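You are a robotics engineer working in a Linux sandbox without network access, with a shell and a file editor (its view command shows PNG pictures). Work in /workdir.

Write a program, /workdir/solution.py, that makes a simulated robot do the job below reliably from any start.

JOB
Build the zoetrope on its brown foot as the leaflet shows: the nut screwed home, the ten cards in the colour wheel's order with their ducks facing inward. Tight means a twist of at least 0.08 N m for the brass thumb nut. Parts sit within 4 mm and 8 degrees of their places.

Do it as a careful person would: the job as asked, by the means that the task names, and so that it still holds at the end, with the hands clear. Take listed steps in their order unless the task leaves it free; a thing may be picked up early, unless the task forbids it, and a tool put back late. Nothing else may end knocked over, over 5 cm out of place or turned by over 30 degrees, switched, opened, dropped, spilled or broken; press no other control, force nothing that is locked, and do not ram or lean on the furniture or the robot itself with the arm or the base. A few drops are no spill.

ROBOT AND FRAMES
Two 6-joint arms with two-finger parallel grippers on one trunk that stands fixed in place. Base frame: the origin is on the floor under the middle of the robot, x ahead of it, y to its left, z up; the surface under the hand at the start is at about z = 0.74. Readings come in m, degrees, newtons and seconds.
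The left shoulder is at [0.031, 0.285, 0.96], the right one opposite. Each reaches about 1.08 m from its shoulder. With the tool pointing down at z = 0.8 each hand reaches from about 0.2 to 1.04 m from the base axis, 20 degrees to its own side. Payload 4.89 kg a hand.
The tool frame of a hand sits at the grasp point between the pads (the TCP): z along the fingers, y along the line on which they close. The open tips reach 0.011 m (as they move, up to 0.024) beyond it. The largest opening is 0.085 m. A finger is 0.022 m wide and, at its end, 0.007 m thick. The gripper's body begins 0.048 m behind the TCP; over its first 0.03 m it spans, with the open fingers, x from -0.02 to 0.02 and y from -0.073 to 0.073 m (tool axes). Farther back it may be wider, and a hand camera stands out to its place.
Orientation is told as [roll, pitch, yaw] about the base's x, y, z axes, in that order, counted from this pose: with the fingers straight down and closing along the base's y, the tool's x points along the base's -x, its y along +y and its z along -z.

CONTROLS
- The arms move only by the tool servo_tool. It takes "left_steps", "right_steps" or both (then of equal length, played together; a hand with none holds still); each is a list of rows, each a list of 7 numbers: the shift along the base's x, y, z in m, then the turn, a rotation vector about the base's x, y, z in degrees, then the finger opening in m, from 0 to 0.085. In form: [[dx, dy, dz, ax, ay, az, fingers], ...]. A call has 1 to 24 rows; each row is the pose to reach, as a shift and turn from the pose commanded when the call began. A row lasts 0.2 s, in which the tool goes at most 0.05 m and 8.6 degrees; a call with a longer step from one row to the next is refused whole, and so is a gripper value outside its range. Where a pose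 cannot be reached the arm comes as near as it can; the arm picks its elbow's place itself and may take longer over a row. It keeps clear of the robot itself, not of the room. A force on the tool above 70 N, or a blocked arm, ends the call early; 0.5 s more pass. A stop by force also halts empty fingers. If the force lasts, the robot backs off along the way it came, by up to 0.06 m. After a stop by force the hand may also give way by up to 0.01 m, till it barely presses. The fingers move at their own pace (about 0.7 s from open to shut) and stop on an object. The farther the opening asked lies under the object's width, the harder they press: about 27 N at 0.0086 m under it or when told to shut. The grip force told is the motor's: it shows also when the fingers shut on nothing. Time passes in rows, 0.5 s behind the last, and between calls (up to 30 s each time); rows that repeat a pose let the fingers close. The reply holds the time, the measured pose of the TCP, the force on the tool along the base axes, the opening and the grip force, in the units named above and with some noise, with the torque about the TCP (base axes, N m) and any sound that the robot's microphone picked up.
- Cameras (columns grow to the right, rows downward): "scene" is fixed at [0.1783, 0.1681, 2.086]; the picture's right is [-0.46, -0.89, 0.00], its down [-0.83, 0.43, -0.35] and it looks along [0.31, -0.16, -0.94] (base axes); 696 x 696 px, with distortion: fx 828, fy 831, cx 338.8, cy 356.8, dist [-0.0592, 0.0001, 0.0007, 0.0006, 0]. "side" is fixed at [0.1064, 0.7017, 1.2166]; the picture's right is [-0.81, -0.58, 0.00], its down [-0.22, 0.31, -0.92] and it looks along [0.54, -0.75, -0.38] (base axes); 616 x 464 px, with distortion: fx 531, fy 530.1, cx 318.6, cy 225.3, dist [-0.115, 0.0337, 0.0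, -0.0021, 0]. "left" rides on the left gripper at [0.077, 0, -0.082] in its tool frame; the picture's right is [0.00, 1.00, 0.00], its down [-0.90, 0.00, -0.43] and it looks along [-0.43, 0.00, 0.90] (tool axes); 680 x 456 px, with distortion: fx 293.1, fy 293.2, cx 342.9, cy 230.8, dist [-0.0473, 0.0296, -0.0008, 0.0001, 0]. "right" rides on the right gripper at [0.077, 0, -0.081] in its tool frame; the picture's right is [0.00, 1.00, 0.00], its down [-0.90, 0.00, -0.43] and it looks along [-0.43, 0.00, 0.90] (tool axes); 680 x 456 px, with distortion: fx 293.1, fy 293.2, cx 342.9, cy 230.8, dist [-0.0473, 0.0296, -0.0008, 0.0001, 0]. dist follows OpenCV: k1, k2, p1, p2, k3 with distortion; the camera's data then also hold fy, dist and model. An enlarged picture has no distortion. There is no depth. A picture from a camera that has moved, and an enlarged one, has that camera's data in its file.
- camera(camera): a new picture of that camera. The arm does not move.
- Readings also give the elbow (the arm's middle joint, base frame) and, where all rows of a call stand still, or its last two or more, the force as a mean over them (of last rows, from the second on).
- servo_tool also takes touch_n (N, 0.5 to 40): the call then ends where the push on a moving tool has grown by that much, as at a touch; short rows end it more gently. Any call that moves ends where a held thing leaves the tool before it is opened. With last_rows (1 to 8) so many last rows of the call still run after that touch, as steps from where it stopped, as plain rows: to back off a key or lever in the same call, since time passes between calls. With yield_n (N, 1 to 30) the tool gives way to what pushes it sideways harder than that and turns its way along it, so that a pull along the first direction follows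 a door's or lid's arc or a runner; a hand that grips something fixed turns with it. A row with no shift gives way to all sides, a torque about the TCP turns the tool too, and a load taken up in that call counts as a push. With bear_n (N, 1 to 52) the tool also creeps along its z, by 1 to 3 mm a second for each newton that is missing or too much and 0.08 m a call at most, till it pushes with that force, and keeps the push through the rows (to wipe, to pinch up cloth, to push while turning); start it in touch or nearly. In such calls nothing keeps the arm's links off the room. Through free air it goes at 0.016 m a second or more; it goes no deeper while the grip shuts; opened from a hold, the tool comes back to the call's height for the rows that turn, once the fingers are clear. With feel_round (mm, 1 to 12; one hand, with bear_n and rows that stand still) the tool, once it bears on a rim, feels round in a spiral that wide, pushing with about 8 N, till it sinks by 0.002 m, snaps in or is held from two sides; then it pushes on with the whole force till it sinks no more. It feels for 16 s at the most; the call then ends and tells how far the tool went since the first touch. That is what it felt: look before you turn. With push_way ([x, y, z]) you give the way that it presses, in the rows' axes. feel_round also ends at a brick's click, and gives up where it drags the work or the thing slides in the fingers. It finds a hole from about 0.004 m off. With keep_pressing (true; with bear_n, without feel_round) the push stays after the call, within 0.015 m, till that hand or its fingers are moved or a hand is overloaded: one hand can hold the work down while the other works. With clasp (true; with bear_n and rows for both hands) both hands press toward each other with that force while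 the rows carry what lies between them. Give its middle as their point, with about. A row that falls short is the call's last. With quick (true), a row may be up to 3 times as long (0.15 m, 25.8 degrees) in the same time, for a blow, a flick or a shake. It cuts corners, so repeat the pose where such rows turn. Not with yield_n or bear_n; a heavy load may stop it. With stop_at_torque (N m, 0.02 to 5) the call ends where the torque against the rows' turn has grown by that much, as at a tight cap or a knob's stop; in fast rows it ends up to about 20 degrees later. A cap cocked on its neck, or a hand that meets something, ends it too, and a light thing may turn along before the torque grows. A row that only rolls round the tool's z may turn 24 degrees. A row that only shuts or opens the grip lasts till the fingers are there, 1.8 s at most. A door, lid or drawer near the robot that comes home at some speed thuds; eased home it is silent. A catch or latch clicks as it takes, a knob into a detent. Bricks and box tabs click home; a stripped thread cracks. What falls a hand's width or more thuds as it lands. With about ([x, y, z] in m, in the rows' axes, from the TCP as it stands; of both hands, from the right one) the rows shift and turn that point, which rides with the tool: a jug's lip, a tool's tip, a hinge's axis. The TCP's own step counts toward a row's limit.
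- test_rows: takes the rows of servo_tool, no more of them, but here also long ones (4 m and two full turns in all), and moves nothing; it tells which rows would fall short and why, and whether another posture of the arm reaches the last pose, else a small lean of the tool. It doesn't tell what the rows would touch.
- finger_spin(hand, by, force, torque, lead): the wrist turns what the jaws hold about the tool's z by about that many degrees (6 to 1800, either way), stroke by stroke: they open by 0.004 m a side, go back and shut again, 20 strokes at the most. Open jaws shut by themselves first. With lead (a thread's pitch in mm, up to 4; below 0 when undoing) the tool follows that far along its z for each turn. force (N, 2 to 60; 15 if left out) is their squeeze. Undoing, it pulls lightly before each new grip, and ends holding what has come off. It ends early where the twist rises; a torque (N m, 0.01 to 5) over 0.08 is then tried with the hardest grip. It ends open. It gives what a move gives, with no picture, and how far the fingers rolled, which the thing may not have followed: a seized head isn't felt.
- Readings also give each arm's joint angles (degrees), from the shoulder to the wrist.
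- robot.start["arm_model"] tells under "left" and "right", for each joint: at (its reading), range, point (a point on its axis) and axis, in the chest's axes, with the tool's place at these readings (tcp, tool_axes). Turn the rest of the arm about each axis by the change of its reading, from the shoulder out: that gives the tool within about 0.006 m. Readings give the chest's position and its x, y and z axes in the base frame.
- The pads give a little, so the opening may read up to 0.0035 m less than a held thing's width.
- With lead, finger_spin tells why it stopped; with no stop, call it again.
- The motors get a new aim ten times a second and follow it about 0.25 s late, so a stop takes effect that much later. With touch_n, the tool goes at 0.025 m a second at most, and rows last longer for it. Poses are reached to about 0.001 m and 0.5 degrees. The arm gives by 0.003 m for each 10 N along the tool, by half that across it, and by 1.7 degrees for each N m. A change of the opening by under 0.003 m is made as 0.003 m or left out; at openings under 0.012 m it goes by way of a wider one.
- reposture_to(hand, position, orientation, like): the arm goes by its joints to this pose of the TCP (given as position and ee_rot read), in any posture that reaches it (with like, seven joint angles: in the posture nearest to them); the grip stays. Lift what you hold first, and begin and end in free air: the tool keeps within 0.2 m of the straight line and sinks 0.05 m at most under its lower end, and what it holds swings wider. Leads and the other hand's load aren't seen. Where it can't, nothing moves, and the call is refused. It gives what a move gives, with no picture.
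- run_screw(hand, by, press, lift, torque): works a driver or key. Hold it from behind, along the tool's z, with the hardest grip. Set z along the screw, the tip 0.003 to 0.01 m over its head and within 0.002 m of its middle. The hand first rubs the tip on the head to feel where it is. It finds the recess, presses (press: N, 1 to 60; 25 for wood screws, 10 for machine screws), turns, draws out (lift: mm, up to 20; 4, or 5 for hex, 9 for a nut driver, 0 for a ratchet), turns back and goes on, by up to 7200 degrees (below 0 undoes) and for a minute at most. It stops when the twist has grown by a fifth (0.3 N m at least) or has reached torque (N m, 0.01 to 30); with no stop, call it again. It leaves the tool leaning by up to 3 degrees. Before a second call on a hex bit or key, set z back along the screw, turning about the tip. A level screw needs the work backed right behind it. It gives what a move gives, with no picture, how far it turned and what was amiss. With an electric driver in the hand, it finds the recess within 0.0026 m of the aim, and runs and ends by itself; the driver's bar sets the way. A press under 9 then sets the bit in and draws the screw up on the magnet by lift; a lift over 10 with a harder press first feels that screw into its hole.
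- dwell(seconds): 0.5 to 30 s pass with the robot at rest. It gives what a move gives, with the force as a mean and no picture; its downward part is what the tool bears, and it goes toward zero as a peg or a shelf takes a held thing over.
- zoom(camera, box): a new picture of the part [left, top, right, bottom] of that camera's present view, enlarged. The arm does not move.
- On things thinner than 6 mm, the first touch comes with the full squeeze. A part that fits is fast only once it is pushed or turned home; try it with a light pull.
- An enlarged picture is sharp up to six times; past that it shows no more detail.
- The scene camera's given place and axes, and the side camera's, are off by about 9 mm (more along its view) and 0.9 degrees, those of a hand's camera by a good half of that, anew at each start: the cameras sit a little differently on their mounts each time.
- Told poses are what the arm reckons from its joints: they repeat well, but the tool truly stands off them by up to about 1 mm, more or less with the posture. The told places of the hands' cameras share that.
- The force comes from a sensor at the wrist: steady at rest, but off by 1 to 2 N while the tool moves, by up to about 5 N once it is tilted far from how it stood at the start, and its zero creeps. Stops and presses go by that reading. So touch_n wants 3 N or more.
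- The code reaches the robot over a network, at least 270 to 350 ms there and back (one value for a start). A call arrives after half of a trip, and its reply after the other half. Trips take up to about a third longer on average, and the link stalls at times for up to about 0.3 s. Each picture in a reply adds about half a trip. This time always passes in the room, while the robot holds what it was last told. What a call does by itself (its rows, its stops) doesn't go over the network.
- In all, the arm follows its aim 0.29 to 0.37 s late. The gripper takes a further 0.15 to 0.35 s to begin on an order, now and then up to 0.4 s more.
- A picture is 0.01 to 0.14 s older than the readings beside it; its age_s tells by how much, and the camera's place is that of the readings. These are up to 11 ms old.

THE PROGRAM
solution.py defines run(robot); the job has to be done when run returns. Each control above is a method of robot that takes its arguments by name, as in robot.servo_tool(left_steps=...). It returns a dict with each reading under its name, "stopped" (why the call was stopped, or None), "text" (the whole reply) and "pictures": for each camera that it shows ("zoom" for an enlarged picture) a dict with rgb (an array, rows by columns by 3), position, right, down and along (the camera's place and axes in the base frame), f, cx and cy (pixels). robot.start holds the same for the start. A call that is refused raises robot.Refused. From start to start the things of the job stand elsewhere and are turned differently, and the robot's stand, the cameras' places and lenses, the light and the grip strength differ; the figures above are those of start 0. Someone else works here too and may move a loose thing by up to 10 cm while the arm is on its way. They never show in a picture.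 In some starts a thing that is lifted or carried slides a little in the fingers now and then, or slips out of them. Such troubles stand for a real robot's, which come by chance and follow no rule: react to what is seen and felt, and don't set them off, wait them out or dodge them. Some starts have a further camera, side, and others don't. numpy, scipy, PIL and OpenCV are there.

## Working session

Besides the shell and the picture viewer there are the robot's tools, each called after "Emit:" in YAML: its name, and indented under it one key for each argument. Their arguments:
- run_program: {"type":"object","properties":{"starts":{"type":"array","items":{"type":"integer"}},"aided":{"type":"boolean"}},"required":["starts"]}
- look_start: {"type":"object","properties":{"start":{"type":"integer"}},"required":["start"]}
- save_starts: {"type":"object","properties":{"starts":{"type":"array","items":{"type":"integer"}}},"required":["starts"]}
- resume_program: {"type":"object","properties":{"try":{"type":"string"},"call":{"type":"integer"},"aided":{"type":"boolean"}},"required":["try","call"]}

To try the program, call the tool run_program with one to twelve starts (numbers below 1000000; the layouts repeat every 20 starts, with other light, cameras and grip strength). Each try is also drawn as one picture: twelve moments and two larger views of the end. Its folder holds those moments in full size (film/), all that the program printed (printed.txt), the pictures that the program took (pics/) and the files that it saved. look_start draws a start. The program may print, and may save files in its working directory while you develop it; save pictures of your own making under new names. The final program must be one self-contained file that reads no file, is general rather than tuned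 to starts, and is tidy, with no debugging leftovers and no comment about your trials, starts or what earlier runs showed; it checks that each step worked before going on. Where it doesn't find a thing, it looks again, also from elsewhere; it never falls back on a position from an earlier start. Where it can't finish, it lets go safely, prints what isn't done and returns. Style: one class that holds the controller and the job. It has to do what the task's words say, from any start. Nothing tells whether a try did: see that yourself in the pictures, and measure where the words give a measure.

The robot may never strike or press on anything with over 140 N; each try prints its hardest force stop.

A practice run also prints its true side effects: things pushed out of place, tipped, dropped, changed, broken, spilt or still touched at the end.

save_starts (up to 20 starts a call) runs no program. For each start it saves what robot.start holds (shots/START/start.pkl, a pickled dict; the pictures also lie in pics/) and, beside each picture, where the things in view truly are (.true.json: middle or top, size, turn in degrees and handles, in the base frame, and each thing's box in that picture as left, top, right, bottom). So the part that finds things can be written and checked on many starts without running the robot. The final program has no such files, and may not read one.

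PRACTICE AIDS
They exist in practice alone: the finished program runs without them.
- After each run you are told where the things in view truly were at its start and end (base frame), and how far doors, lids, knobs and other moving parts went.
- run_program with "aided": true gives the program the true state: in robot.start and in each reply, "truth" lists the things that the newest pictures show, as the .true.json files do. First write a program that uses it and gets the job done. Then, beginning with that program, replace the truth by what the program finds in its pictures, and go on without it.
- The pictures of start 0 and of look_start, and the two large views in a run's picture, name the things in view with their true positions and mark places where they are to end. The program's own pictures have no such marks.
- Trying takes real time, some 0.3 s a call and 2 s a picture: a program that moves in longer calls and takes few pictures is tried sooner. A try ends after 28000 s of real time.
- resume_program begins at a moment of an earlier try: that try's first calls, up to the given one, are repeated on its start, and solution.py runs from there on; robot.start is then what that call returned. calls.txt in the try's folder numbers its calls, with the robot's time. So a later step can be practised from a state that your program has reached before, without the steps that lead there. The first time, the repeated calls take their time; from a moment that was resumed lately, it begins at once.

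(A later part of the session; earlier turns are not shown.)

Emit:
run_program:
  starts: [500,503,506,511]
  aided: true

```text
start 500: the program ran to its end; ended at 2000 s after 952 calls; force stops 0; side effects: none; picture: runs/016_start500/film.png
truly, at the start (base frame, m): bearing bead middle [0.73, -0.04, 0.763], turned -109.0 degrees; drum disc middle [0.524, 0.173, 0.776], turned 31.0 degrees; picture card middle [0.73, -0.19, 0.796], turned -90.0 degrees; picture card middle [0.58, -0.31, 0.796], turned -90.0 degrees; picture card middle [0.73, -0.31, 0.796], turned -90.0 degrees; picture card middle [0.58, -0.19, 0.796], turned -90.0 degrees; picture card middle [0.655, -0.28, 0.796], turned -90.0 degrees; picture card middle [0.655, -0.16, 0.796], turned -90.0 degrees; picture card middle [0.73, -0.25, 0.796], turned -90.0 degrees; picture card middle [0.58, -0.25, 0.796], turned -90.0 degrees; picture card middle [0.655, -0.22, 0.796], turned -90.0 degrees; picture card middle [0.655, -0.34, 0.796], turned -90.0 degrees; drum band middle [0.791, 0.331, 0.768], turned -8.0 degrees; thick washer middle [0.786, -0.201, 0.76], turned -75.0 degrees; brass thumb nut middle [0.824, -0.012, 0.763], turned -144.0 degrees; zoetrope foot middle [0.62, -0.015, 0.807], turned -90.0 degrees
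truly, at the end (base frame, m): bearing bead middle [0.62, -0.014, 0.789], turned 26.0 degrees; drum disc middle [0.619, -0.013, 0.816], turned 158.0 degrees; picture card middle [0.67, -0.056, 0.836], turned -130.0 degrees; picture card middle [0.616, -0.129, 0.771], turned -180.0 degrees; picture card middle [0.675, 0.022, 0.836], turned -58.0 degrees; picture card middle [0.687, -0.018, 0.836], turned -94.0 degrees; picture card middle [0.655, -0.28, 0.796], turned -90.0 degrees; picture card middle [0.664, -0.09, 0.762], turned 143.0 degrees; picture card middle [0.73, -0.25, 0.796], turned -90.0 degrees; picture card middle [0.58, -0.25, 0.796], turned -90.0 degrees; picture card middle [0.655, -0.22, 0.796], turned -90.0 degrees; picture card middle [0.635, -0.076, 0.836], turned -166.0 degrees; drum band middle [0.791, 0.331, 0.768], turned -8.0 degrees; thick washer middle [0.786, -0.201, 0.76], turned -75.0 degrees; brass thumb nut middle [0.824, -0.012, 0.763], turned -144.0 degrees; orange t-shirt middle [0.694, 0.557, 0.778], its own corners (two of the hem, then the upper outer ends) [[0.65, 0.572, 0.745], [0.705, 0.575, 0.745], [0.793, 0.576, 0.745], [0.649, 0.506, 0.745]], the middle of its top edge [0.723, 0.555, 0.801], 19% lying open
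ok ['red']

start 503: the program ran to its end; ended at 930 s after 449 calls; force stops 0; side effects: none; picture: runs/016_start503/film.png
truly, at the start (base frame, m): bearing bead middle [0.911, 0.109, 0.763], turned -45.0 degrees; drum disc middle [0.71, 0.18, 0.776], turned -90.0 degrees; picture card middle [0.83, -0.19, 0.796], turned -90.0 degrees; picture card middle [0.68, -0.31, 0.796], turned -90.0 degrees; picture card middle [0.83, -0.31, 0.796], turned -90.0 degrees; picture card middle [0.68, -0.19, 0.796], turned -90.0 degrees; picture card middle [0.755, -0.28, 0.796], turned -90.0 degrees; picture card middle [0.755, -0.16, 0.796], turned -90.0 degrees; picture card middle [0.83, -0.25, 0.796], turned -90.0 degrees; picture card middle [0.68, -0.25, 0.796], turned -90.0 degrees; picture card middle [0.755, -0.22, 0.796], turned -90.0 degrees; picture card middle [0.755, -0.34, 0.796], turned -90.0 degrees; drum band middle [0.958, 0.313, 0.766], turned -32.0 degrees; thick washer middle [0.881, -0.217, 0.76], turned 27.0 degrees; brass thumb nut middle [0.841, 0.06, 0.763], turned 72.0 degrees; zoetrope foot middle [0.72, -0.015, 0.807], turned -90.0 degrees
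truly, at the end (base frame, m): bearing bead middle [0.72, -0.015, 0.789], turned 6.0 degrees; drum disc middle [0.72, -0.015, 0.816], turned 72.0 degrees; picture card middle [0.78, 0.005, 0.836], turned -72.0 degrees; picture card middle [0.782, -0.035, 0.836], turned 72.0 degrees; picture card middle [0.83, -0.31, 0.796], turned -90.0 degrees; picture card middle [0.679, -0.196, 0.799], turned -89.0 degrees; picture card middle [0.72, 0.049, 0.836], turned 0.0 degrees; picture card middle [0.755, -0.16, 0.796], turned -90.0 degrees; picture card middle [0.757, -0.066, 0.836], turned -144.0 degrees; picture card middle [0.757, 0.037, 0.836], turned -36.0 degrees; picture card middle [0.755, -0.22, 0.796], turned -90.0 degrees; picture card middle [0.756, -0.34, 0.796], turned -90.0 degrees; drum band middle [0.958, 0.313, 0.766], turned -32.0 degrees; thick washer middle [0.881, -0.217, 0.76], turned 27.0 degrees; brass thumb nut middle [0.841, 0.06, 0.763], turned 72.0 degrees; orange t-shirt middle [0.794, 0.557, 0.778], its own corners (two of the hem, then the upper outer ends) [[0.75, 0.572, 0.745], [0.805, 0.575, 0.745], [0.893, 0.576, 0.745], [0.749, 0.505, 0.745]], the middle of its top edge [0.824, 0.555, 0.801], 19% lying open
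ok ['purple']

start 506: the program ran to its end; ended at 1752 s after 858 calls; force stops 0; side effects: none; picture: runs/016_start506/film.png
truly, at the start (base frame, m): bearing bead middle [0.721, -0.15, 0.763], turned 157.0 degrees; drum disc middle [0.577, 0.109, 0.776], turned 85.0 degrees; picture card middle [0.78, -0.24, 0.796], turned -90.0 degrees; picture card middle [0.63, -0.36, 0.796], turned -90.0 degrees; picture card middle [0.78, -0.36, 0.796], turned -90.0 degrees; picture card middle [0.63, -0.24, 0.796], turned -90.0 degrees; picture card middle [0.705, -0.33, 0.796], turned -90.0 degrees; picture card middle [0.705, -0.21, 0.796], turned -90.0 degrees; picture card middle [0.78, -0.3, 0.796], turned -90.0 degrees; picture card middle [0.63, -0.3, 0.796], turned -90.0 degrees; picture card middle [0.705, -0.27, 0.796], turned -90.0 degrees; picture card middle [0.705, -0.39, 0.796], turned -90.0 degrees; drum band middle [0.81, 0.235, 0.768], turned -90.0 degrees; thick washer middle [0.83, -0.177, 0.76], turned -102.0 degrees; brass thumb nut middle [0.843, 0.07, 0.763], turned -139.0 degrees; zoetrope foot middle [0.67, -0.065, 0.807], turned -90.0 degrees
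truly, at the end (base frame, m): bearing bead middle [0.67, -0.065, 0.789], turned 107.0 degrees; drum disc middle [0.67, -0.064, 0.816], turned 180.0 degrees; picture card middle [0.707, -0.116, 0.836], turned -144.0 degrees; picture card middle [0.615, 0.109, 0.757], turned 44.0 degrees; picture card middle [0.78, -0.36, 0.796], turned -90.0 degrees; picture card middle [0.63, -0.24, 0.796], turned -90.0 degrees; picture card middle [0.664, -0.302, 0.773], turned -99.0 degrees; picture card middle [0.705, -0.21, 0.796], turned -90.0 degrees; picture card middle [0.73, -0.084, 0.836], turned -108.0 degrees; picture card middle [0.73, -0.045, 0.836], turned -72.0 degrees; picture card middle [0.609, 0.112, 0.76], turned -125.0 degrees; picture card middle [0.705, -0.39, 0.796], turned -90.0 degrees; drum band middle [0.81, 0.235, 0.768], turned -90.0 degrees; thick washer middle [0.83, -0.177, 0.76], turned -102.0 degrees; brass thumb nut middle [0.843, 0.07, 0.763], turned -139.0 degrees; orange t-shirt middle [0.744, 0.507, 0.778], its own corners (two of the hem, then the upper outer ends) [[0.7, 0.522, 0.745], [0.755, 0.525, 0.745], [0.843, 0.526, 0.745], [0.699, 0.456, 0.745]], the middle of its top edge [0.773, 0.505, 0.801], 19% lying open
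ok ['purple']

start 511: the program ran to its end; ended at 1718 s after 841 calls; force stops 0; side effects: none; picture: runs/016_start511/film.png
truly, at the start (base frame, m): bearing bead middle [0.86, -0.144, 0.763], turned 127.0 degrees; drum disc middle [0.664, 0.172, 0.776], turned -175.0 degrees; picture card middle [0.83, -0.19, 0.796], turned -90.0 degrees; picture card middle [0.68, -0.31, 0.796], turned -90.0 degrees; picture card middle [0.83, -0.31, 0.796], turned -90.0 degrees; picture card middle [0.68, -0.19, 0.796], turned -90.0 degrees; picture card middle [0.755, -0.28, 0.796], turned -90.0 degrees; picture card middle [0.755, -0.16, 0.796], turned -90.0 degrees; picture card middle [0.83, -0.25, 0.796], turned -90.0 degrees; picture card middle [0.68, -0.25, 0.796], turned -90.0 degrees; picture card middle [0.755, -0.22, 0.796], turned -90.0 degrees; picture card middle [0.755, -0.34, 0.796], turned -90.0 degrees; drum band middle [0.928, 0.309, 0.768], turned 169.0 degrees; thick washer middle [0.836, 0.002, 0.76], turned -112.0 degrees; brass thumb nut middle [0.907, -0.224, 0.763], turned -112.0 degrees; zoetrope foot middle [0.72, -0.015, 0.807], turned -90.0 degrees
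truly, at the end (base frame, m): bearing bead middle [0.72, -0.015, 0.789], turned -155.0 degrees; drum disc middle [0.72, -0.015, 0.816], turned -36.0 degrees; picture card middle [0.83, -0.19, 0.796], turned -90.0 degrees; picture card middle [0.68, -0.31, 0.796], turned -90.0 degrees; picture card middle [0.78, -0.034, 0.836], turned -108.0 degrees; picture card middle [0.757, 0.037, 0.836], turned -36.0 degrees; picture card middle [0.659, 0.098, 0.757], turned -135.0 degrees; picture card middle [0.782, 0.006, 0.836], turned -72.0 degrees; picture card middle [0.757, -0.066, 0.836], turned -144.0 degrees; picture card middle [0.639, -0.226, 0.765], turned -97.0 degrees; picture card middle [0.755, -0.22, 0.796], turned -90.0 degrees; picture card middle [0.755, -0.34, 0.796], turned -90.0 degrees; drum band middle [0.928, 0.309, 0.768], turned 169.0 degrees; thick washer middle [0.836, 0.002, 0.76], turned -112.0 degrees; brass thumb nut middle [0.907, -0.224, 0.763], turned -112.0 degrees; orange t-shirt middle [0.794, 0.557, 0.778], its own corners (two of the hem, then the upper outer ends) [[0.75, 0.572, 0.745], [0.805, 0.575, 0.745], [0.893, 0.576, 0.745], [0.749, 0.505, 0.745]], the middle of its top edge [0.824, 0.555, 0.801], 19% lying open
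ok ['teal']
```

```bash
cd /workdir/runs; for s in 500 503; do echo == $s; grep -v -e '^   cand' -e 'drum scores' -e brought -e '^   seen' -e ' drum \[' 016_start$s/dbg.txt | sed 's/| tcp.*w / w /' | cut -c1-170 | tail -n +18; done
```

```text
== 500
[88 179s] l on spindle disc [-59.8   0.2  39.8] tilt 0.2 share 0.84  w 0.0848
[92 187s] r standing {}  w 0.0851
[99 203s] r gripped card  w 0.0023
[104 210s] r card [ 1.1 -1.2  1.8  0.1  0.1 -0. ] share 0.70 1.00  w 0.0023
[108 221s] r in slot [ 0.5  0.2 -0.8]  w 0.0023
[116 234s] r standing {306: np.float64(-4.0)}  w 0.0851
[124 254s] r gripped card  w 0.0023
[126 263s] r STOP INJECTED drop  w 0.0
[131 270s] r standing {305: np.float64(-4.0)}  w 0.0851
FOUND 146 green 10 [-58. -82.  34.] err 2.4 share 0.52 [-59. -81.  36.] -180.0 10 [0.756, 0.827]
FOUND 162 green 10 [-58. -83.  36.] err 1.8 share 0.61 [-59. -81.  36.] -180.0 10 [0.756, 0.827]
plan card 1 ('right', array([  0., -10.,  -0.]), 'cost 9.44 clear 0.0 spare 248')
plan width 0 None
plan width 108 ('right', array([90., -0., -5.]), 'cost 2.51 clear 6.9 spare 279')
plan length 0 None
[167 345s] r gripped width  w 0.036
plan width 600 ('right', array([-45.,  -0.,  45.]), 'cost 7.21 clear 15.0 spare 139')
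[172 360s] r laid down [-120.  180.    0.]  w 0.036
FOUND 191 green 10 [-117.  175.    2.] err 1.5 share 0.94 [-116.  176.    1.] 44.0 90 [0.756, 0.758]
FOUND 207 green 10 [-116.  175.    3.] err 1.7 share 0.96 [-116.  176.    1.] 44.0 90 [0.756, 0.758]
plan card 0 None
plan width 2 ('left', array([-46.,  -0.,   0.]), 'cost 0.01 clear 32.8 spare 345')
[213 447s] l gripped width  w 0.0347
FOUND 229 green 10 [-118.  175.    2.] err 1.6 share 0.94 [-118.  175.    1.] 45.0 90 [0.756, 0.758]
FOUND 245 green 10 [-118.  175.    3.] err 1.8 share 0.95 [-118.  175.    1.] 45.0 90 [0.756, 0.758]
plan card 0 None
plan width 2 ('left', array([-45.,  -0.,   0.]), 'cost 0.01 clear 32.8 spare 346')
[251 527s] l gripped width  w 0.036
[258 546s] r gripped card  w 0.0023
[264 556s] l standing {306: np.float64(-4.0)}  w 0.0851
[271 567s] r card [-0.7 -1.   1.6  0.  -0.2  0. ] share 0.79 1.00  w 0.0023
[277 581s] r in slot [ 0.6  0.2 -0.5]  w 0.0023
RECOVERED True
[285 593s] r standing {306: np.float64(-3.5), 342: np.float64(-4.5)}  w 0.0848
[293 612s] r gripped card  w 0.0023
[298 619s] r card [ 1.5 -1.1  1.7  0.1  0.2 -0. ] share 0.89 1.00  w 0.0023
[302 630s] r in slot [-0.  0. -1.]  w 0.0023
[310 642s] r standing {18: np.float64(-4.0), 306: np.float64(-4.0), 342: np.float64(-4.0)}  w 0.0851
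[318 661s] r gripped card  w 0.0023
[320 670s] r STOP INJECTED drop  w 0.0
[325 677s] r standing {18: np.float64(-4.5), 306: np.float64(-4.0), 342: np.float64(-4.0)}  w 0.0851
FOUND 340 orange 10 [ -25. -206.   38.] err 97.5 share 0.61 [ -59. -117.   16.] 180.0 66 [0.756, 0.788]
FOUND 356 orange 10 [ -59. -115.   17.] err 2.2 share 0.64 [ -59. -117.   16.] 180.0 66 [0.756, 0.788]
plan card 0 None
plan width 2 ('left', array([-90.,  -0., -24.]), 'cost 11.03 clear 0.0 spare 201')
plan width 102 ('right', array([90.,  0., -6.]), 'cost 0.83 clear 10.3 spare 315')
plan length 0 None
[360 749s] r STOP stopped in row 3 (right hand): the force on the tool changed by as much as was asked; the commanded pose now l  w 0.0505
FOUND 377 orange 10 [ -59. -115.   17.] err 2.1 share 0.57 [ -59. -117.   16.] 180.0 66 [0.756, 0.788]
FOUND 393 orange 10 [ -59. -115.   17.] err 2.2 share 0.65 [ -59. -117.   16.] 180.0 66 [0.756, 0.788]
plan card 0 None
plan width 2 ('left', array([-90.,  -0., -24.]), 'cost 10.95 clear 0.0 spare 222')
plan width 102 ('right', array([90.,  0., -6.]), 'cost 0.83 clear 10.3 spare 316')
plan length 0 None
[397 826s] r STOP stopped in row 3 (right hand): the force on the tool changed by as much as was asked; the commanded pose now l  w 0.0485
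FOUND 414 orange 10 [ -59. -116.   17.] err 1.3 share 0.53 [ -59. -117.   16.] 180.0 66 [0.756, 0.788]
FOUND 430 orange 10 [ -59. -115.   17.] err 2.2 share 0.64 [ -59. -117.   16.] 180.0 66 [0.756, 0.788]
plan card 0 None
plan width 2 ('left', array([-90.,  -0., -24.]), 'cost 11.04 clear 0.0 spare 201')
plan width 102 ('right', array([90.,  0., -6.]), 'cost 0.83 clear 10.3 spare 315')
plan length 0 None
[434 902s] r STOP stopped in row 3 (right hand): the force on the tool changed by as much as was asked; the commanded pose now l  w 0.0505
FOUND 451 orange 10 [ -59. -115.   17.] err 2.2 share 0.56 [ -59. -117.   16.] 180.0 66 [0.756, 0.788]
FOUND 467 orange 10 [ -59. -115.   17.] err 2.2 share 0.64 [ -59. -117.   16.] 180.0 66 [0.756, 0.788]
plan card 0 None
plan width 2 ('left', array([-90.,  -0., -24.]), 'cost 11.03 clear 0.0 spare 201')
plan width 102 ('right', array([90.,  0., -6.]), 'cost 0.84 clear 10.3 spare 315')
plan length 0 None
[471 980s] r STOP stopped in row 3 (right hand): the force on the tool changed by as much as was asked; the commanded pose now l  w 0.0521
FOUND 488 orange 10 [ -59. -115.   17.] err 2.0 share 0.55 [ -59. -117.   16.] 180.0 66 [0.756, 0.788]
FOUND 504 orange 10 [ -59. -115.   17.] err 2.1 share 0.63 [ -59. -117.   16.] 180.0 66 [0.756, 0.788]
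plan card 0 None
plan width 2 ('left', array([-90.,  -0., -24.]), 'cost 11.03 clear 0.0 spare 201')
plan width 102 ('right', array([90.,  0., -6.]), 'cost 0.82 clear 10.4 spare 316')
plan length 0 None
[508 1056s] r STOP stopped in row 3 (right hand): the force on the tool changed by as much as was asked; the commanded pose now l  w 0.0502
FOUND 525 orange 10 [ -59. -115.   17.] err 2.2 share 0.57 [ -59. -117.   16.] 180.0 66 [0.756, 0.788]
FOUND 541 orange 10 [ -59. -115.   17.] err 2.2 share 0.65 [ -59. -117.   16.] 180.0 66 [0.756, 0.788]
plan card 0 None
plan width 2 ('left', array([-90.,  -0., -24.]), 'cost 10.94 clear 0.0 spare 222')
plan width 102 ('right', array([90.,  0., -6.]), 'cost 0.86 clear 10.2 spare 315')
plan length 0 None
[545 1134s] r STOP stopped in row 3 (right hand): the force on the tool changed by as much as was asked; the commanded pose now l  w 0.0505
FOUND 562 orange 10 [ -59. -115.   17.] err 2.2 share 0.55 [ -59. -117.   16.] 180.0 66 [0.756, 0.788]
FOUND 578 orange 10 [ -59. -115.   17.] err 2.2 share 0.65 [ -59. -117.   16.] 180.0 66 [0.756, 0.788]
plan card 0 None
plan width 2 ('left', array([-90.,  -0., -24.]), 'cost 10.95 clear 0.0 spare 222')
plan width 102 ('right', array([90.,  0., -6.]), 'cost 0.85 clear 10.3 spare 316')
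plan length 0 None
[582 1210s] r STOP stopped in row 7 (right hand): the force on the tool changed by as much as was asked; the commanded pose now l  w 0.0479
GIVE UP the orange card fell and could not be taken up again
[587 1216s] r standing {18: np.float64(-4.0), 306: np.float64(-4.0), 342: np.float64(-4.0)}  w 0.0851
[595 1238s] r gripped card  w 0.0023
[600 1244s] r card [ 1.3 -1.  -2.4  0.1  0.7 -0. ] share 0.82 0.44  w 0.0023
[604 1255s] r in slot [ 0.2  0.4 -1.1]  w 0.0023
[612 1267s] r standing {18: np.float64(-4.0), 54: np.float64(-4.0), 342: np.float64(-4.0)}  w 0.0848
[619 1282s] r pinched 342  w 0.0023
[620 1283s] r STOP stopped in row 4 (right hand): the force on the tool changed by as much as was asked; the commanded pose now l  w 0.0023
[626 1293s] r standing {19: np.float64(-3.5), 271: np.float64(-4.5), 307: np.float64(0.0), 343: np.float64(-3.5)}  w 0.0851
[632 1306s] r pinched 271  w 0.0023
[633 1308s] r STOP stopped in row 4 (right hand): the force on the tool changed by as much as was asked; the commanded pose now l  w 0.0023
[639 1318s] r standing {17: np.float64(-4.0), 53: np.float64(-4.0), 341: np.float64(-2.0)}  w 0.0851
[645 1332s] r pinched 341  w 0.0023
[646 1333s] r STOP stopped in row 4 (right hand): the force on the tool changed by as much as was asked; the commanded pose now l  w 0.0023
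[652 1344s] r standing {19: np.float64(-4.0), 307: np.float64(0.0), 343: np.float64(-4.0)}  w 0.0851
[661 1365s] r gripped card  w 0.0023
[663 1373s] r STOP INJECTED drop  w 0.0
[668 1380s] r standing {19: np.float64(-4.0), 307: np.float64(0.0), 343: np.float64(-4.0)}  w 0.0848
FOUND 683 blue 10 [-14. -59.   3.] err 2.1 share 0.58 [-14. -59.   1.] 139.0 90 [0.756, 0.758]
FOUND 699 blue 10 [-14. -59.   3.] err 1.7 share 0.59 [-14. -59.   1.] 139.0 90 [0.756, 0.758]
plan card 0 None
plan width 0 None
plan width 8 ('right', array([49.,  1., -0.]), 'cost 9.88 clear 0.0 spare 253')
plan length 48 ('right', array([140.,  -0., -31.]), 'cost 4.89 clear 2.3 spare 169')
[705 1456s] r gripped length  w 0.0719
plan length 600 ('right', array([ 45.,  -0., -30.]), 'cost 0.62 clear 26.4 spare 274')
[708 1463s] r STOP stopped in row 4 (right hand): the held thing left the tool; the commanded pose is now the measured one  w 0.0693
[709 1467s] r STOP stopped in row 17 (right hand): the force on the tool changed by as much as was asked; the commanded pose now   w 0.0693
[709 1467s] r laid down [-120.  180.    0.]  w 0.0693
FOUND 728 blue 10 [-118.  362.    9.] err 437.0 share 0.39 [-16. -63.   4.] -39.0 94 [0.756, 0.763]
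FOUND 744 blue 10 [-17. -62.   5.] err 1.4 share 0.53 [-16. -63.   4.] -39.0 94 [0.756, 0.763]
plan card 0 None
plan width 0 None
plan width 16 ('right', array([51.,  1.,  4.]), 'cost 9.93 clear 0.0 spare 240')
plan length 38 ('right', array([139.,   4., -31.]), 'cost 4.34 clear 4.7 spare 148')
[749 1550s] r gripped length  w 0.0696
FOUND 767 blue 10 [-18. -63.   6.] err 2.2 share 0.41 [-17. -63.   4.] -40.0 94 [0.756, 0.763]
FOUND 783 blue 10 [-18. -62.   5.] err 1.4 share 0.54 [-17. -63.   4.] -40.0 94 [0.756, 0.763]
plan card 0 None
plan width 0 None
plan width 16 ('right', array([50.,  1.,  4.]), 'cost 9.92 clear 0.0 spare 242')
plan length 42 ('right', array([137.,   4., -31.]), 'cost 4.28 clear 4.9 spare 159')
[788 1632s] r gripped length  w 0.0719
plan length 600 ('right', array([ 45.,  -0., -30.]), 'cost 0.62 clear 26.2 spare 274')
[791 1639s] r STOP stopped in row 4 (right hand): the held thing left the tool; the commanded pose is now the measured one  w 0.0693
[792 1644s] r STOP stopped in row 22 (right hand): the force on the tool changed by as much as was asked; the commanded pose now   w 0.0693
[792 1644s] r laid down [-120.  180.    0.]  w 0.0693
FOUND 811 blue 10 [-115.  359.   18.] err 446.2 share 0.27 [-16. -76.   6.] 143.0 98 [0.756, 0.768]
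FOUND 827 blue 10 [-15. -75.   7.] err 1.8 share 0.67 [-16. -76.   6.] 143.0 98 [0.756, 0.768]
plan card 0 None
plan width 2 ('left', array([53.,  1.,  7.]), 'cost 10.57 clear 0.0 spare 133')
plan width 74 ('left', array([-127.,   -1.,   38.]), 'cost 4.10 clear 4.3 spare 110')
plan length 26 ('right', array([-37.,  -7.,   1.]), 'cost 10.09 clear 0.0 spare 205')
[832 1734s] l STOP stopped in row 5 (left hand): the force on the tool changed by as much as was asked; the commanded pose now li  w 0.0512
FOUND 849 blue 10 [-15. -76.   8.] err 2.0 share 0.61 [-16. -76.   6.] 143.0 98 [0.756, 0.768]
FOUND 865 blue 10 [-15. -75.   7.] err 1.8 share 0.65 [-16. -76.   6.] 143.0 98 [0.756, 0.768]
plan card 0 None
plan width 2 ('left', array([53.,  1.,  7.]), 'cost 10.57 clear 0.0 spare 132')
plan width 74 ('left', array([-127.,   -1.,   38.]), 'cost 4.11 clear 4.2 spare 110')
plan length 28 ('right', array([-37.,  -7.,   1.]), 'cost 10.09 clear 0.0 spare 205')
[870 1819s] l STOP stopped in row 4 (left hand): the force on the tool changed by as much as was asked; the commanded pose now li  w 0.0512
FOUND 887 blue 10 [-15. -76.   8.] err 1.9 share 0.61 [-16. -76.   6.] 143.0 98 [0.756, 0.768]
FOUND 903 blue 10 [-15. -75.   7.] err 1.8 share 0.66 [-16. -76.   6.] 143.0 98 [0.756, 0.768]
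plan card 0 None
plan width 0 None
plan width 72 ('left', array([-127.,   -1.,   38.]), 'cost 4.10 clear 4.3 spare 110')
plan length 26 ('right', array([-37.,  -7.,   1.]), 'cost 10.10 clear 0.0 spare 204')
[908 1904s] l STOP stopped in row 5 (left hand): the force on the tool changed by as much as was asked; the commanded pose now li  w 0.0508
FOUND 925 blue 10 [-15. -76.   8.] err 2.0 share 0.62 [-16. -76.   6.] 143.0 98 [0.756, 0.768]
FOUND 941 blue 10 [-15. -75.   7.] err 1.8 share 0.66 [-16. -76.   6.] 143.0 98 [0.756, 0.768]
plan card 0 None
plan width 0 None
plan width 72 ('left', array([-127.,   -1.,   38.]), 'cost 4.09 clear 4.3 spare 110')
plan length 26 ('right', array([-37.,  -7.,   1.]), 'cost 10.09 clear 0.0 spare 205')
[946 1991s] l STOP stopped in row 4 (left hand): the force on the tool changed by as much as was asked; the commanded pose now li  w 0.0508
GIVE UP the blue card fell and could not be taken up again
Not done: washer, nut, tightening, orange card, teal card, blue card, purple card, pink card, brown card, white card, band
real 2140 calls 949
== 503
[88 183s] l on spindle disc [-59.9  -0.1  39.8] tilt 0.1 share 0.85  w 0.0851
[92 191s] r standing {}  w 0.0851
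[99 209s] r gripped card  w 0.0023
[104 215s] r card [-0.6  0.2  0.2  0.1  0.1  0. ] share 0.87 0.85  w 0.0023
[108 225s] r in slot [ 0.2  0.3 -1.5]  w 0.0023
[116 238s] r standing {306: np.float64(-3.5)}  w 0.0851
[124 258s] r gripped card  w 0.0023
[126 263s] r STOP INJECTED drop  w 0.0
[131 272s] r standing {307: np.float64(-3.5)}  w 0.0851
FOUND 147 pink 10 [-103. -235.   40.] err 0.7 share 0.51 [-102. -235.   40.] -90.0 3 [0.76, 0.832]
FOUND 163 pink 10 [-103. -235.   40.] err 0.4 share 0.53 [-102. -235.   40.] -90.0 3 [0.76, 0.832]
plan card 1 ('right', array([90., -4., -0.]), 'cost -0.44 clear 29.3 spare 301')
plan width 0 None
[168 350s] r gripped card  w 0.0023
[169 351s] r STOP stopped in row 2 (right hand): the force on the tool changed by as much as was asked; the commanded pose now l  w 0.0023
[172 355s] l standing {307: np.float64(-3.5)}  w 0.0851
[179 366s] r card [-0.6 -0.9  1.2  0.1  0.1 -0. ] share 0.89 1.00  w 0.0023
[185 380s] r in slot [ 0.4  0.4 -1.3]  w 0.0023
RECOVERED True
[193 393s] r standing {306: np.float64(-4.0), 342: np.float64(-4.0)}  w 0.0849
[201 413s] r gripped card  w 0.0023
[206 419s] r card [-0.7  0.1  0.5  0.1 -0.1 -0.1] share 0.87 1.00  w 0.0023
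[212 433s] r in slot [-0.2  0.5 -1.7]  w 0.0023
[220 445s] r standing {19: np.float64(-4.0), 307: np.float64(-3.5), 343: np.float64(-4.0)}  w 0.0851
[228 465s] r gripped card  w 0.0023
[230 473s] r STOP INJECTED drop  w 0.0
[235 481s] r standing {19: np.float64(-4.5), 307: np.float64(-3.5), 343: np.float64(-4.5)}  w 0.0851
FOUND 250 orange 10 [ -90. -115.   16.] err 0.8 share 0.53 [ -90. -116.   16.] -154.0 109 [0.756, 0.788]
FOUND 266 orange 10 [ -88. -118.   16.] err 3.3 share 0.41 [ -90. -116.   16.] -154.0 109 [0.756, 0.788]
plan card 0 None
plan width 2 ('left', array([-56.,  -7., -12.]), 'cost 9.86 clear 0.3 spare 112')
plan width 64 ('right', array([124.,   7.,  12.]), 'cost 2.17 clear 6.9 spare 205')
plan length 100 ('right', array([ 39., -13., -22.]), 'cost 1.01 clear 10.7 spare 339')
[270 554s] r STOP stopped in row 2 (right hand): the force on the tool changed by as much as was asked; the commanded pose now l  w 0.0856
FOUND 287 orange 10 [ -88. -118.   15.] err 3.1 share 0.40 [ -90. -116.   16.] -154.0 109 [0.756, 0.788]
FOUND 303 orange 10 [ -90. -115.   16.] err 0.7 share 0.59 [ -90. -116.   16.] -154.0 109 [0.756, 0.788]
plan card 0 None
plan width 2 ('left', array([121.,   7.,  17.]), 'cost 3.91 clear 4.2 spare 134')
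[309 640s] l gripped width  w 0.0361
[317 664s] r gripped card  w 0.0023
[323 676s] l standing {20: np.float64(-4.0), 344: np.float64(-0.5)}  w 0.0851
[331 695s] l pinched 344  w 0.0023
[332 697s] l STOP stopped in row 4 (left hand): the force on the tool changed by as much as was asked; the commanded pose now li  w 0.0023
[338 707s] l standing {270: np.float64(4.0), 306: np.float64(0.0), 342: np.float64(-4.0)}  w 0.0851
[344 720s] l pinched 270  w 0.0023
[345 722s] l STOP stopped in row 4 (left hand): the force on the tool changed by as much as was asked; the commanded pose now li  w 0.0023
[351 732s] l standing {18: np.float64(-4.5), 306: np.float64(-4.0), 342: np.float64(-0.5)}  w 0.0851
[358 742s] r card [ 0.  -0.1  0.4  0.  -0.3 -0. ] share 0.83 1.00  w 0.0023
[364 756s] r in slot [ 0.7  0.7 -0.8]  w 0.0023
RECOVERED True
[372 769s] r standing {18: np.float64(-4.0), 54: np.float64(-4.0), 306: np.float64(-4.0), 342: np.float64(-4.0)}  w 0.0851
[380 789s] r gripped card  w 0.0023
[385 796s] r card [-0.6 -0.   0.7  0.1 -0.2 -0. ] share 0.84 1.00  w 0.0023
[389 806s] r in slot [ 0.2  0.3 -1.9]  w 0.0023
[397 819s] r standing {19: np.float64(-4.0), 55: np.float64(-4.0), 91: np.float64(-4.0), 307: np.float64(-4.0), 343: np.float64(-2.0)}  w 0.0851
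[405 840s] r gripped card  w 0.0023
[407 846s] r STOP INJECTED drop  w 0.0
[412 854s] r standing {18: np.float64(-4.0), 54: np.float64(-4.0), 90: np.float64(-4.0), 306: np.float64(-4.0), 342: np.float64(-2.0)}  w 0.0851
FOUND 428 white 10 [ -25. -325.   45.] err 5.5 share 0.62 [ -24. -325.   40.] -90.0 2 [0.76, 0.832]
FOUND 444 white 10 [  77. -290.   50.] err 107.1 share 0.30 [ -24. -325.   40.] -90.0 2 [0.76, 0.832]
GIVE UP bad fit
Not done: washer, nut, tightening, yellow card, green card, blue card, brown card, white card, band
real 1064 calls 446
```

```bash
cd /workdir/runs; for s in 506 511; do echo == $s; grep -v -e '^   cand' -e 'drum scores' -e brought -e '^   seen' -e ' drum \[' -e 'None$' 016_start$s/dbg.txt | sed 's/| tcp.*w / w /; s/np.float64//g; s/the force on the tool changed.*  w/touch w/; s/; the commanded.*  w/ w/' | cut -c1-130 | tail -n +20 | awk '/^FOUND/{n++; if(n%2==1) next} {print}'; done
```

```text
== 506
[99 204s] r gripped card  w 0.0025
[104 210s] r card [-0.2 -0.6  0.   0.1  0.1  0.1] share 0.85 1.00  w 0.0025
[110 223s] r in slot [ 0.5  0.5 -1.2]  w 0.0025
[118 235s] r standing {306: (-4.0)}  w 0.0851
[126 254s] r gripped card  w 0.0025
[128 263s] r STOP INJECTED drop  w 0.0
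[133 269s] r standing {305: (-4.0)}  w 0.0848
FOUND 164 orange 10 [-59. -81.  34.] err 2.1 share 0.52 [-60. -80.  36.] -180.0 5 [0.756, 0.828]
plan card 1 ('right', array([ 3., -5.,  0.]), 'cost 9.40 clear 0.0 spare 241')
plan width 106 ('right', array([ 93.,   0., -10.]), 'cost 2.96 clear 5.8 spare 262')
[169 342s] r gripped width  w 0.0361
plan width 600 ('right', array([-45.,  -0.,  45.]), 'cost 7.20 clear 15.4 spare 120')
[174 358s] r laid down [-120.  180.    0.]  w 0.0361
FOUND 209 orange 10 [-115.  174.    3.] err 1.6 share 0.96 [-115.  174.    1.] 44.0 90 [0.756, 0.758]
plan width 2 ('left', array([-46.,   0.,   0.]), 'cost 0.00 clear 32.8 spare 275')
[215 442s] l gripped width  w 0.0339
FOUND 248 orange 10 [-115.  174.    3.] err 1.7 share 0.96 [-115.  175.    1.] 44.0 90 [0.756, 0.758]
plan width 2 ('left', array([-46.,   0.,   0.]), 'cost -0.07 clear 32.8 spare 309')
[255 523s] l gripped width  w 0.0333
FOUND 288 orange 10 [-115.  175.    3.] err 1.7 share 0.96 [-115.  175.    1.] 44.0 90 [0.756, 0.758]
plan width 2 ('left', array([-46.,   0.,   0.]), 'cost 0.00 clear 32.8 spare 274')
[294 602s] l gripped width  w 0.0333
FOUND 327 orange 10 [-115.  174.    3.] err 1.6 share 0.96 [-115.  174.    1.] 44.0 90 [0.756, 0.758]
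plan width 2 ('left', array([-46.,   0.,   0.]), 'cost 0.00 clear 32.8 spare 275')
[333 681s] l gripped width  w 0.0333
FOUND 366 orange 10 [-115.  174.    3.] err 1.6 share 0.95 [-115.  174.    1.] 44.0 90 [0.756, 0.758]
plan width 2 ('left', array([-46.,   0.,   0.]), 'cost 0.00 clear 32.8 spare 274')
[372 759s] l gripped width  w 0.0336
FOUND 405 orange 10 [-115.  175.    3.] err 1.8 share 0.96 [-115.  175.    1.] 44.0 90 [0.756, 0.758]
plan width 2 ('left', array([-46.,   0.,   0.]), 'cost 0.00 clear 32.8 spare 274')
[411 838s] l gripped width  w 0.0336
GIVE UP the orange card fell and could not be taken up again
[417 848s] r standing {306: (-4.0)}  w 0.0851
[424 866s] r gripped card  w 0.0025
[429 872s] r card [-0.3 -0.9  0.9  0.1 -0.5 -0. ] share 0.83 1.00  w 0.0025
[435 885s] r in slot [ 0.   0.  -1.2]  w 0.0025
[443 897s] r standing {305: (-4.5), 341: (-4.0)}  w 0.0851
[451 916s] r gripped card  w 0.0025
[453 922s] r STOP INJECTED drop  w 0.0
[458 930s] r standing {305: (-4.5), 341: (-4.0)}  w 0.0851
FOUND 490 teal 10 [ -67. -237.   18.] err 1.4 share 0.78 [ -67. -237.   17.] -99.0 90 [0.772, 0.774]
plan width 76 ('right', array([-9.,  0.,  0.]), 'cost -0.28 clear 13.8 spare 312')
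plan length 70 ('right', array([-99.,  -0.,   0.]), 'cost 0.74 clear 9.4 spare 316')
[496 1010s] r gripped width  w 0.0336
FOUND 529 teal 10 [ -68. -238.   18.] err 1.5 share 0.77 [ -67. -237.   17.] -100.0 90 [0.772, 0.774]
plan width 52 ('right', array([-10.,   1.,   0.]), 'cost -0.28 clear 13.5 spare 313')
plan length 70 ('right', array([-100.,   -0.,    1.]), 'cost 0.70 clear 9.5 spare 317')
[535 1089s] r gripped width  w 0.0336
FOUND 568 teal 10 [ -67. -238.   18.] err 1.3 share 0.77 [ -67. -238.   17.] -99.0 90 [0.772, 0.774]
plan width 50 ('right', array([-10.,   1.,   0.]), 'cost -0.28 clear 13.5 spare 313')
plan length 70 ('right', array([-100.,   -0.,    1.]), 'cost 0.76 clear 9.3 spare 317')
[574 1168s] r gripped width  w 0.0336
FOUND 607 teal 10 [ -67. -237.   18.] err 1.4 share 0.77 [ -67. -237.   17.] -100.0 90 [0.772, 0.774]
plan width 74 ('right', array([-10.,   0.,   0.]), 'cost -0.28 clear 13.0 spare 311')
plan length 70 ('right', array([-100.,   -0.,    0.]), 'cost 0.71 clear 9.5 spare 316')
[614 1248s] r gripped width  w 0.0336
FOUND 647 teal 10 [ -67. -238.   18.] err 1.4 share 0.78 [ -67. -238.   17.] -100.0 90 [0.772, 0.774]
plan width 62 ('right', array([-10.,   1.,   0.]), 'cost -0.28 clear 13.0 spare 312')
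plan length 70 ('right', array([-100.,   -0.,    1.]), 'cost 0.74 clear 9.4 spare 317')
[653 1328s] r gripped width  w 0.0339
FOUND 686 teal 10 [ -67. -238.   18.] err 1.4 share 0.76 [ -67. -238.   17.] -100.0 90 [0.772, 0.774]
plan width 50 ('right', array([-10.,   1.,   0.]), 'cost -0.28 clear 12.7 spare 312')
plan length 68 ('right', array([-100.,   -0.,    1.]), 'cost 0.69 clear 9.6 spare 316')
[692 1407s] r gripped width  w 0.0336
FOUND 725 teal 10 [ -67. -237.   18.] err 1.4 share 0.77 [ -66. -237.   17.] -100.0 90 [0.772, 0.774]
plan width 50 ('right', array([-10.,   1.,   0.]), 'cost -0.27 clear 12.5 spare 312')
plan length 68 ('right', array([-100.,   -0.,    1.]), 'cost 0.67 clear 9.7 spare 316')
[731 1486s] r gripped width  w 0.0336
GIVE UP the teal card fell and could not be taken up again
[736 1493s] r standing {305: (-4.5), 341: (-4.5)}  w 0.0851
[743 1510s] r gripped card  w 0.0025
[748 1516s] r card [-0.3 -0.9  1.   0.1  0.3  0. ] share 0.69 1.00  w 0.0025
[752 1527s] r in slot [ 0.3  0.3 -0.9]  w 0.0025
[760 1539s] r standing {18: (-4.0), 306: (-4.5), 342: (-4.5)}  w 0.0848
[769 1561s] r gripped card  w 0.0025
[771 1571s] r STOP INJECTED drop  w 0.0
[776 1577s] r standing {18: (-4.0), 306: (-4.5), 342: (-4.5)}  w 0.0848
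FOUND 807 brown 10 [ -7. -87.  18.] err 1.2 share 0.62 [ -7. -86.  18.] 95.0 90 [0.756, 0.792]
plan length 90 ('right', array([-90.,  -0.,  30.]), 'cost 3.27 clear 4.9 spare 250')
[813 1658s] r gripped length  w 0.072
plan length 600 ('right', array([ 66., -15., -43.]), 'cost 4.81 clear 10.7 spare 320')
[818 1673s] r STOP stopped in row 7 (right hand): touch w 0.072
[818 1673s] r laid down [-120.  180.    0.]  w 0.072
FOUND 853 brown 10 [-115.  174.    3.] err 7.4 share 0.55 [-121.  177.    4.] -125.0 90 [0.758, 0.761]
GIVE UP bad fit
Not done: washer, nut, tightening, red card, yellow card, green card, teal card, blue card, brown card, white card, band
real 1815 calls 855
== 511
[97 195s] r gripped card  w 0.0023
[102 201s] r card [ 0.3 -0.8  0.9  0.1 -0.4 -0.1] share 0.89 0.98  w 0.0023
[108 214s] r in slot [ 0.   0.1 -1. ]  w 0.0023
[116 227s] r standing {307: (-4.5)}  w 0.0848
[124 246s] r gripped card  w 0.0023
[126 252s] r STOP INJECTED drop  w 0.0
[131 259s] r standing {307: (-4.5)}  w 0.0851
FOUND 163 blue 10 [ -23. -144.   39.] err 2.0 share 0.52 [ -24. -145.   40.] -90.0 2 [0.76, 0.832]
plan card 1 ('right', array([90.,  1., -0.]), 'cost -0.19 clear 26.3 spare 174')
[168 334s] r gripped card  w 0.0023
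[173 343s] l standing {306: (-4.5)}  w 0.0851
[180 353s] r card [-0.1  0.3  1.5  0.1  0.5 -0. ] share 0.86 1.00  w 0.0023
[184 362s] r in slot [ 0.5  0.2 -1.5]  w 0.0023
RECOVERED True
[192 375s] r standing {306: (-4.0), 342: (-4.5)}  w 0.0851
[201 396s] r gripped card  w 0.0023
[206 402s] r card [ 0.4 -0.6  1.1  0.1 -0.   0. ] share 0.78 1.00  w 0.0023
[210 412s] r in slot [ 0.1  0.4 -1.3]  w 0.0023
[218 424s] r standing {19: (-4.5), 307: (-4.5), 343: (-3.0)}  w 0.0851
[226 444s] r gripped card  w 0.0023
[228 453s] r STOP INJECTED drop  w 0.0
[233 459s] r standing {19: (-4.5), 307: (-4.5), 343: (-3.0)}  w 0.0848
FOUND 264 teal 10 [-58. -82.  36.] err 1.4 share 0.65 [-58. -81.  36.] -179.0 8 [0.756, 0.828]
plan width 106 ('right', array([91., -0., -7.]), 'cost 2.50 clear 7.1 spare 192')
[269 531s] r gripped width  w 0.036
plan width 600 ('right', array([135.,  -0.,  45.]), 'cost 6.87 clear 40.8 spare 65')
[273 544s] r laid down [-120.  180.    0.]  w 0.036
FOUND 308 teal 10 [-124.  183.    3.] err 1.6 share 0.95 [-124.  183.    1.] -135.0 90 [0.756, 0.758]
plan width 2 ('left', array([-45.,   0.,   0.]), 'cost -0.08 clear 32.8 spare 297')
[314 629s] l gripped width  w 0.0331
FOUND 347 teal 10 [-124.  183.    3.] err 1.7 share 0.96 [-124.  183.    1.] -135.0 90 [0.756, 0.758]
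plan width 2 ('left', array([-45.,  -0.,   0.]), 'cost -0.08 clear 32.8 spare 297')
[353 712s] l gripped width  w 0.0331
FOUND 386 teal 10 [-123.  183.    3.] err 1.6 share 0.95 [-123.  183.    1.] -135.0 90 [0.756, 0.758]
plan width 2 ('left', array([-45.,  -0.,   0.]), 'cost -0.08 clear 32.8 spare 297')
[392 789s] l gripped width  w 0.0331
FOUND 425 teal 10 [-123.  183.    3.] err 1.6 share 0.96 [-123.  183.    1.] -135.0 90 [0.756, 0.758]
plan width 2 ('left', array([-45.,   0.,   0.]), 'cost -0.08 clear 32.8 spare 297')
[431 868s] l gripped width  w 0.0331
FOUND 464 teal 10 [-122.  113.    3.] err 1.6 share 0.92 [-122.  113.    1.] -135.0 90 [0.756, 0.758]
plan width 2 ('left', array([-45.,   0.,  -0.]), 'cost 0.18 clear 13.6 spare 231')
[470 946s] l gripped width  w 0.0331
FOUND 503 teal 10 [-121.  113.    3.] err 1.5 share 0.92 [-121.  113.    1.] -135.0 90 [0.756, 0.758]
plan width 2 ('left', array([-45.,   0.,   0.]), 'cost 0.11 clear 32.8 spare 265')
[509 1024s] l gripped width  w 0.0328
GIVE UP the teal card fell and could not be taken up again
[515 1034s] r standing {18: (-4.5), 306: (-4.5), 342: (-3.0)}  w 0.0851
[522 1051s] r gripped card  w 0.0023
[527 1057s] r card [-0.1 -0.5  1.   0.1  0.2  0. ] share 0.82 1.00  w 0.0023
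[532 1068s] r in slot [-0.2  0.2 -1.9]  w 0.0023
[540 1081s] r standing {19: (-0.5), 55: (-4.0), 307: (-4.5), 343: (-4.5)}  w 0.0851
[549 1101s] r gripped card  w 0.0023
[551 1107s] r STOP INJECTED drop  w 0.0
[556 1116s] r standing {19: (-0.5), 55: (-4.0), 307: (-4.5), 343: (-4.5)}  w 0.0851
FOUND 588 pink 10 [-137. -212.   11.] err 1.4 share 0.94 [-137. -212.   10.] -97.0 107 [0.754, 0.778]
plan width 2 ('left', array([ -8.,   2., -17.]), 'cost 1.48 clear 24.0 spare 116')
[594 1197s] l gripped width  w 0.034
FOUND 628 pink 10 [-137. -212.   11.] err 1.4 share 0.95 [-137. -212.   10.] -97.0 107 [0.753, 0.778]
plan width 2 ('left', array([ -8.,   2., -17.]), 'cost 1.48 clear 24.1 spare 117')
[634 1285s] l gripped width  w 0.034
FOUND 668 pink 10 [-138. -212.   11.] err 1.4 share 0.94 [-137. -212.   10.] -97.0 107 [0.753, 0.778]
plan width 2 ('left', array([ -8.,   2., -17.]), 'cost 1.48 clear 24.3 spare 117')
[674 1369s] l gripped width  w 0.034
FOUND 708 pink 10 [-138. -212.   11.] err 1.3 share 0.94 [-137. -212.   10.] -97.0 107 [0.753, 0.778]
plan width 2 ('left', array([ -8.,   2., -17.]), 'cost 1.48 clear 24.3 spare 117')
[714 1453s] l gripped width  w 0.034
FOUND 748 pink 10 [-138. -212.   11.] err 1.4 share 0.94 [-137. -212.   10.] -97.0 107 [0.753, 0.778]
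plan width 2 ('left', array([ -8.,   3., -17.]), 'cost 1.48 clear 24.3 spare 116')
[754 1538s] l gripped width  w 0.034
FOUND 788 pink 10 [-140. -212.   11.] err 1.7 share 0.94 [-139. -212.    9.] -96.0 107 [0.753, 0.778]
plan width 2 ('left', array([ -6.,   2., -17.]), 'cost 1.48 clear 26.9 spare 117')
[794 1623s] l gripped width  w 0.0337
FOUND 828 pink 10 [-142. -211.   10.] err 1.1 share 0.94 [-141. -211.    9.] -97.0 107 [0.752, 0.777]
plan width 2 ('left', array([ -8.,   2., -17.]), 'cost 3.57 clear 5.0 spare 95')
[834 1708s] l gripped width  w 0.0337
GIVE UP the pink card fell and could not be taken up again
Not done: washer, nut, tightening, red card, orange card, purple card, pink card, brown card, white card, band
real 1753 calls 838
```

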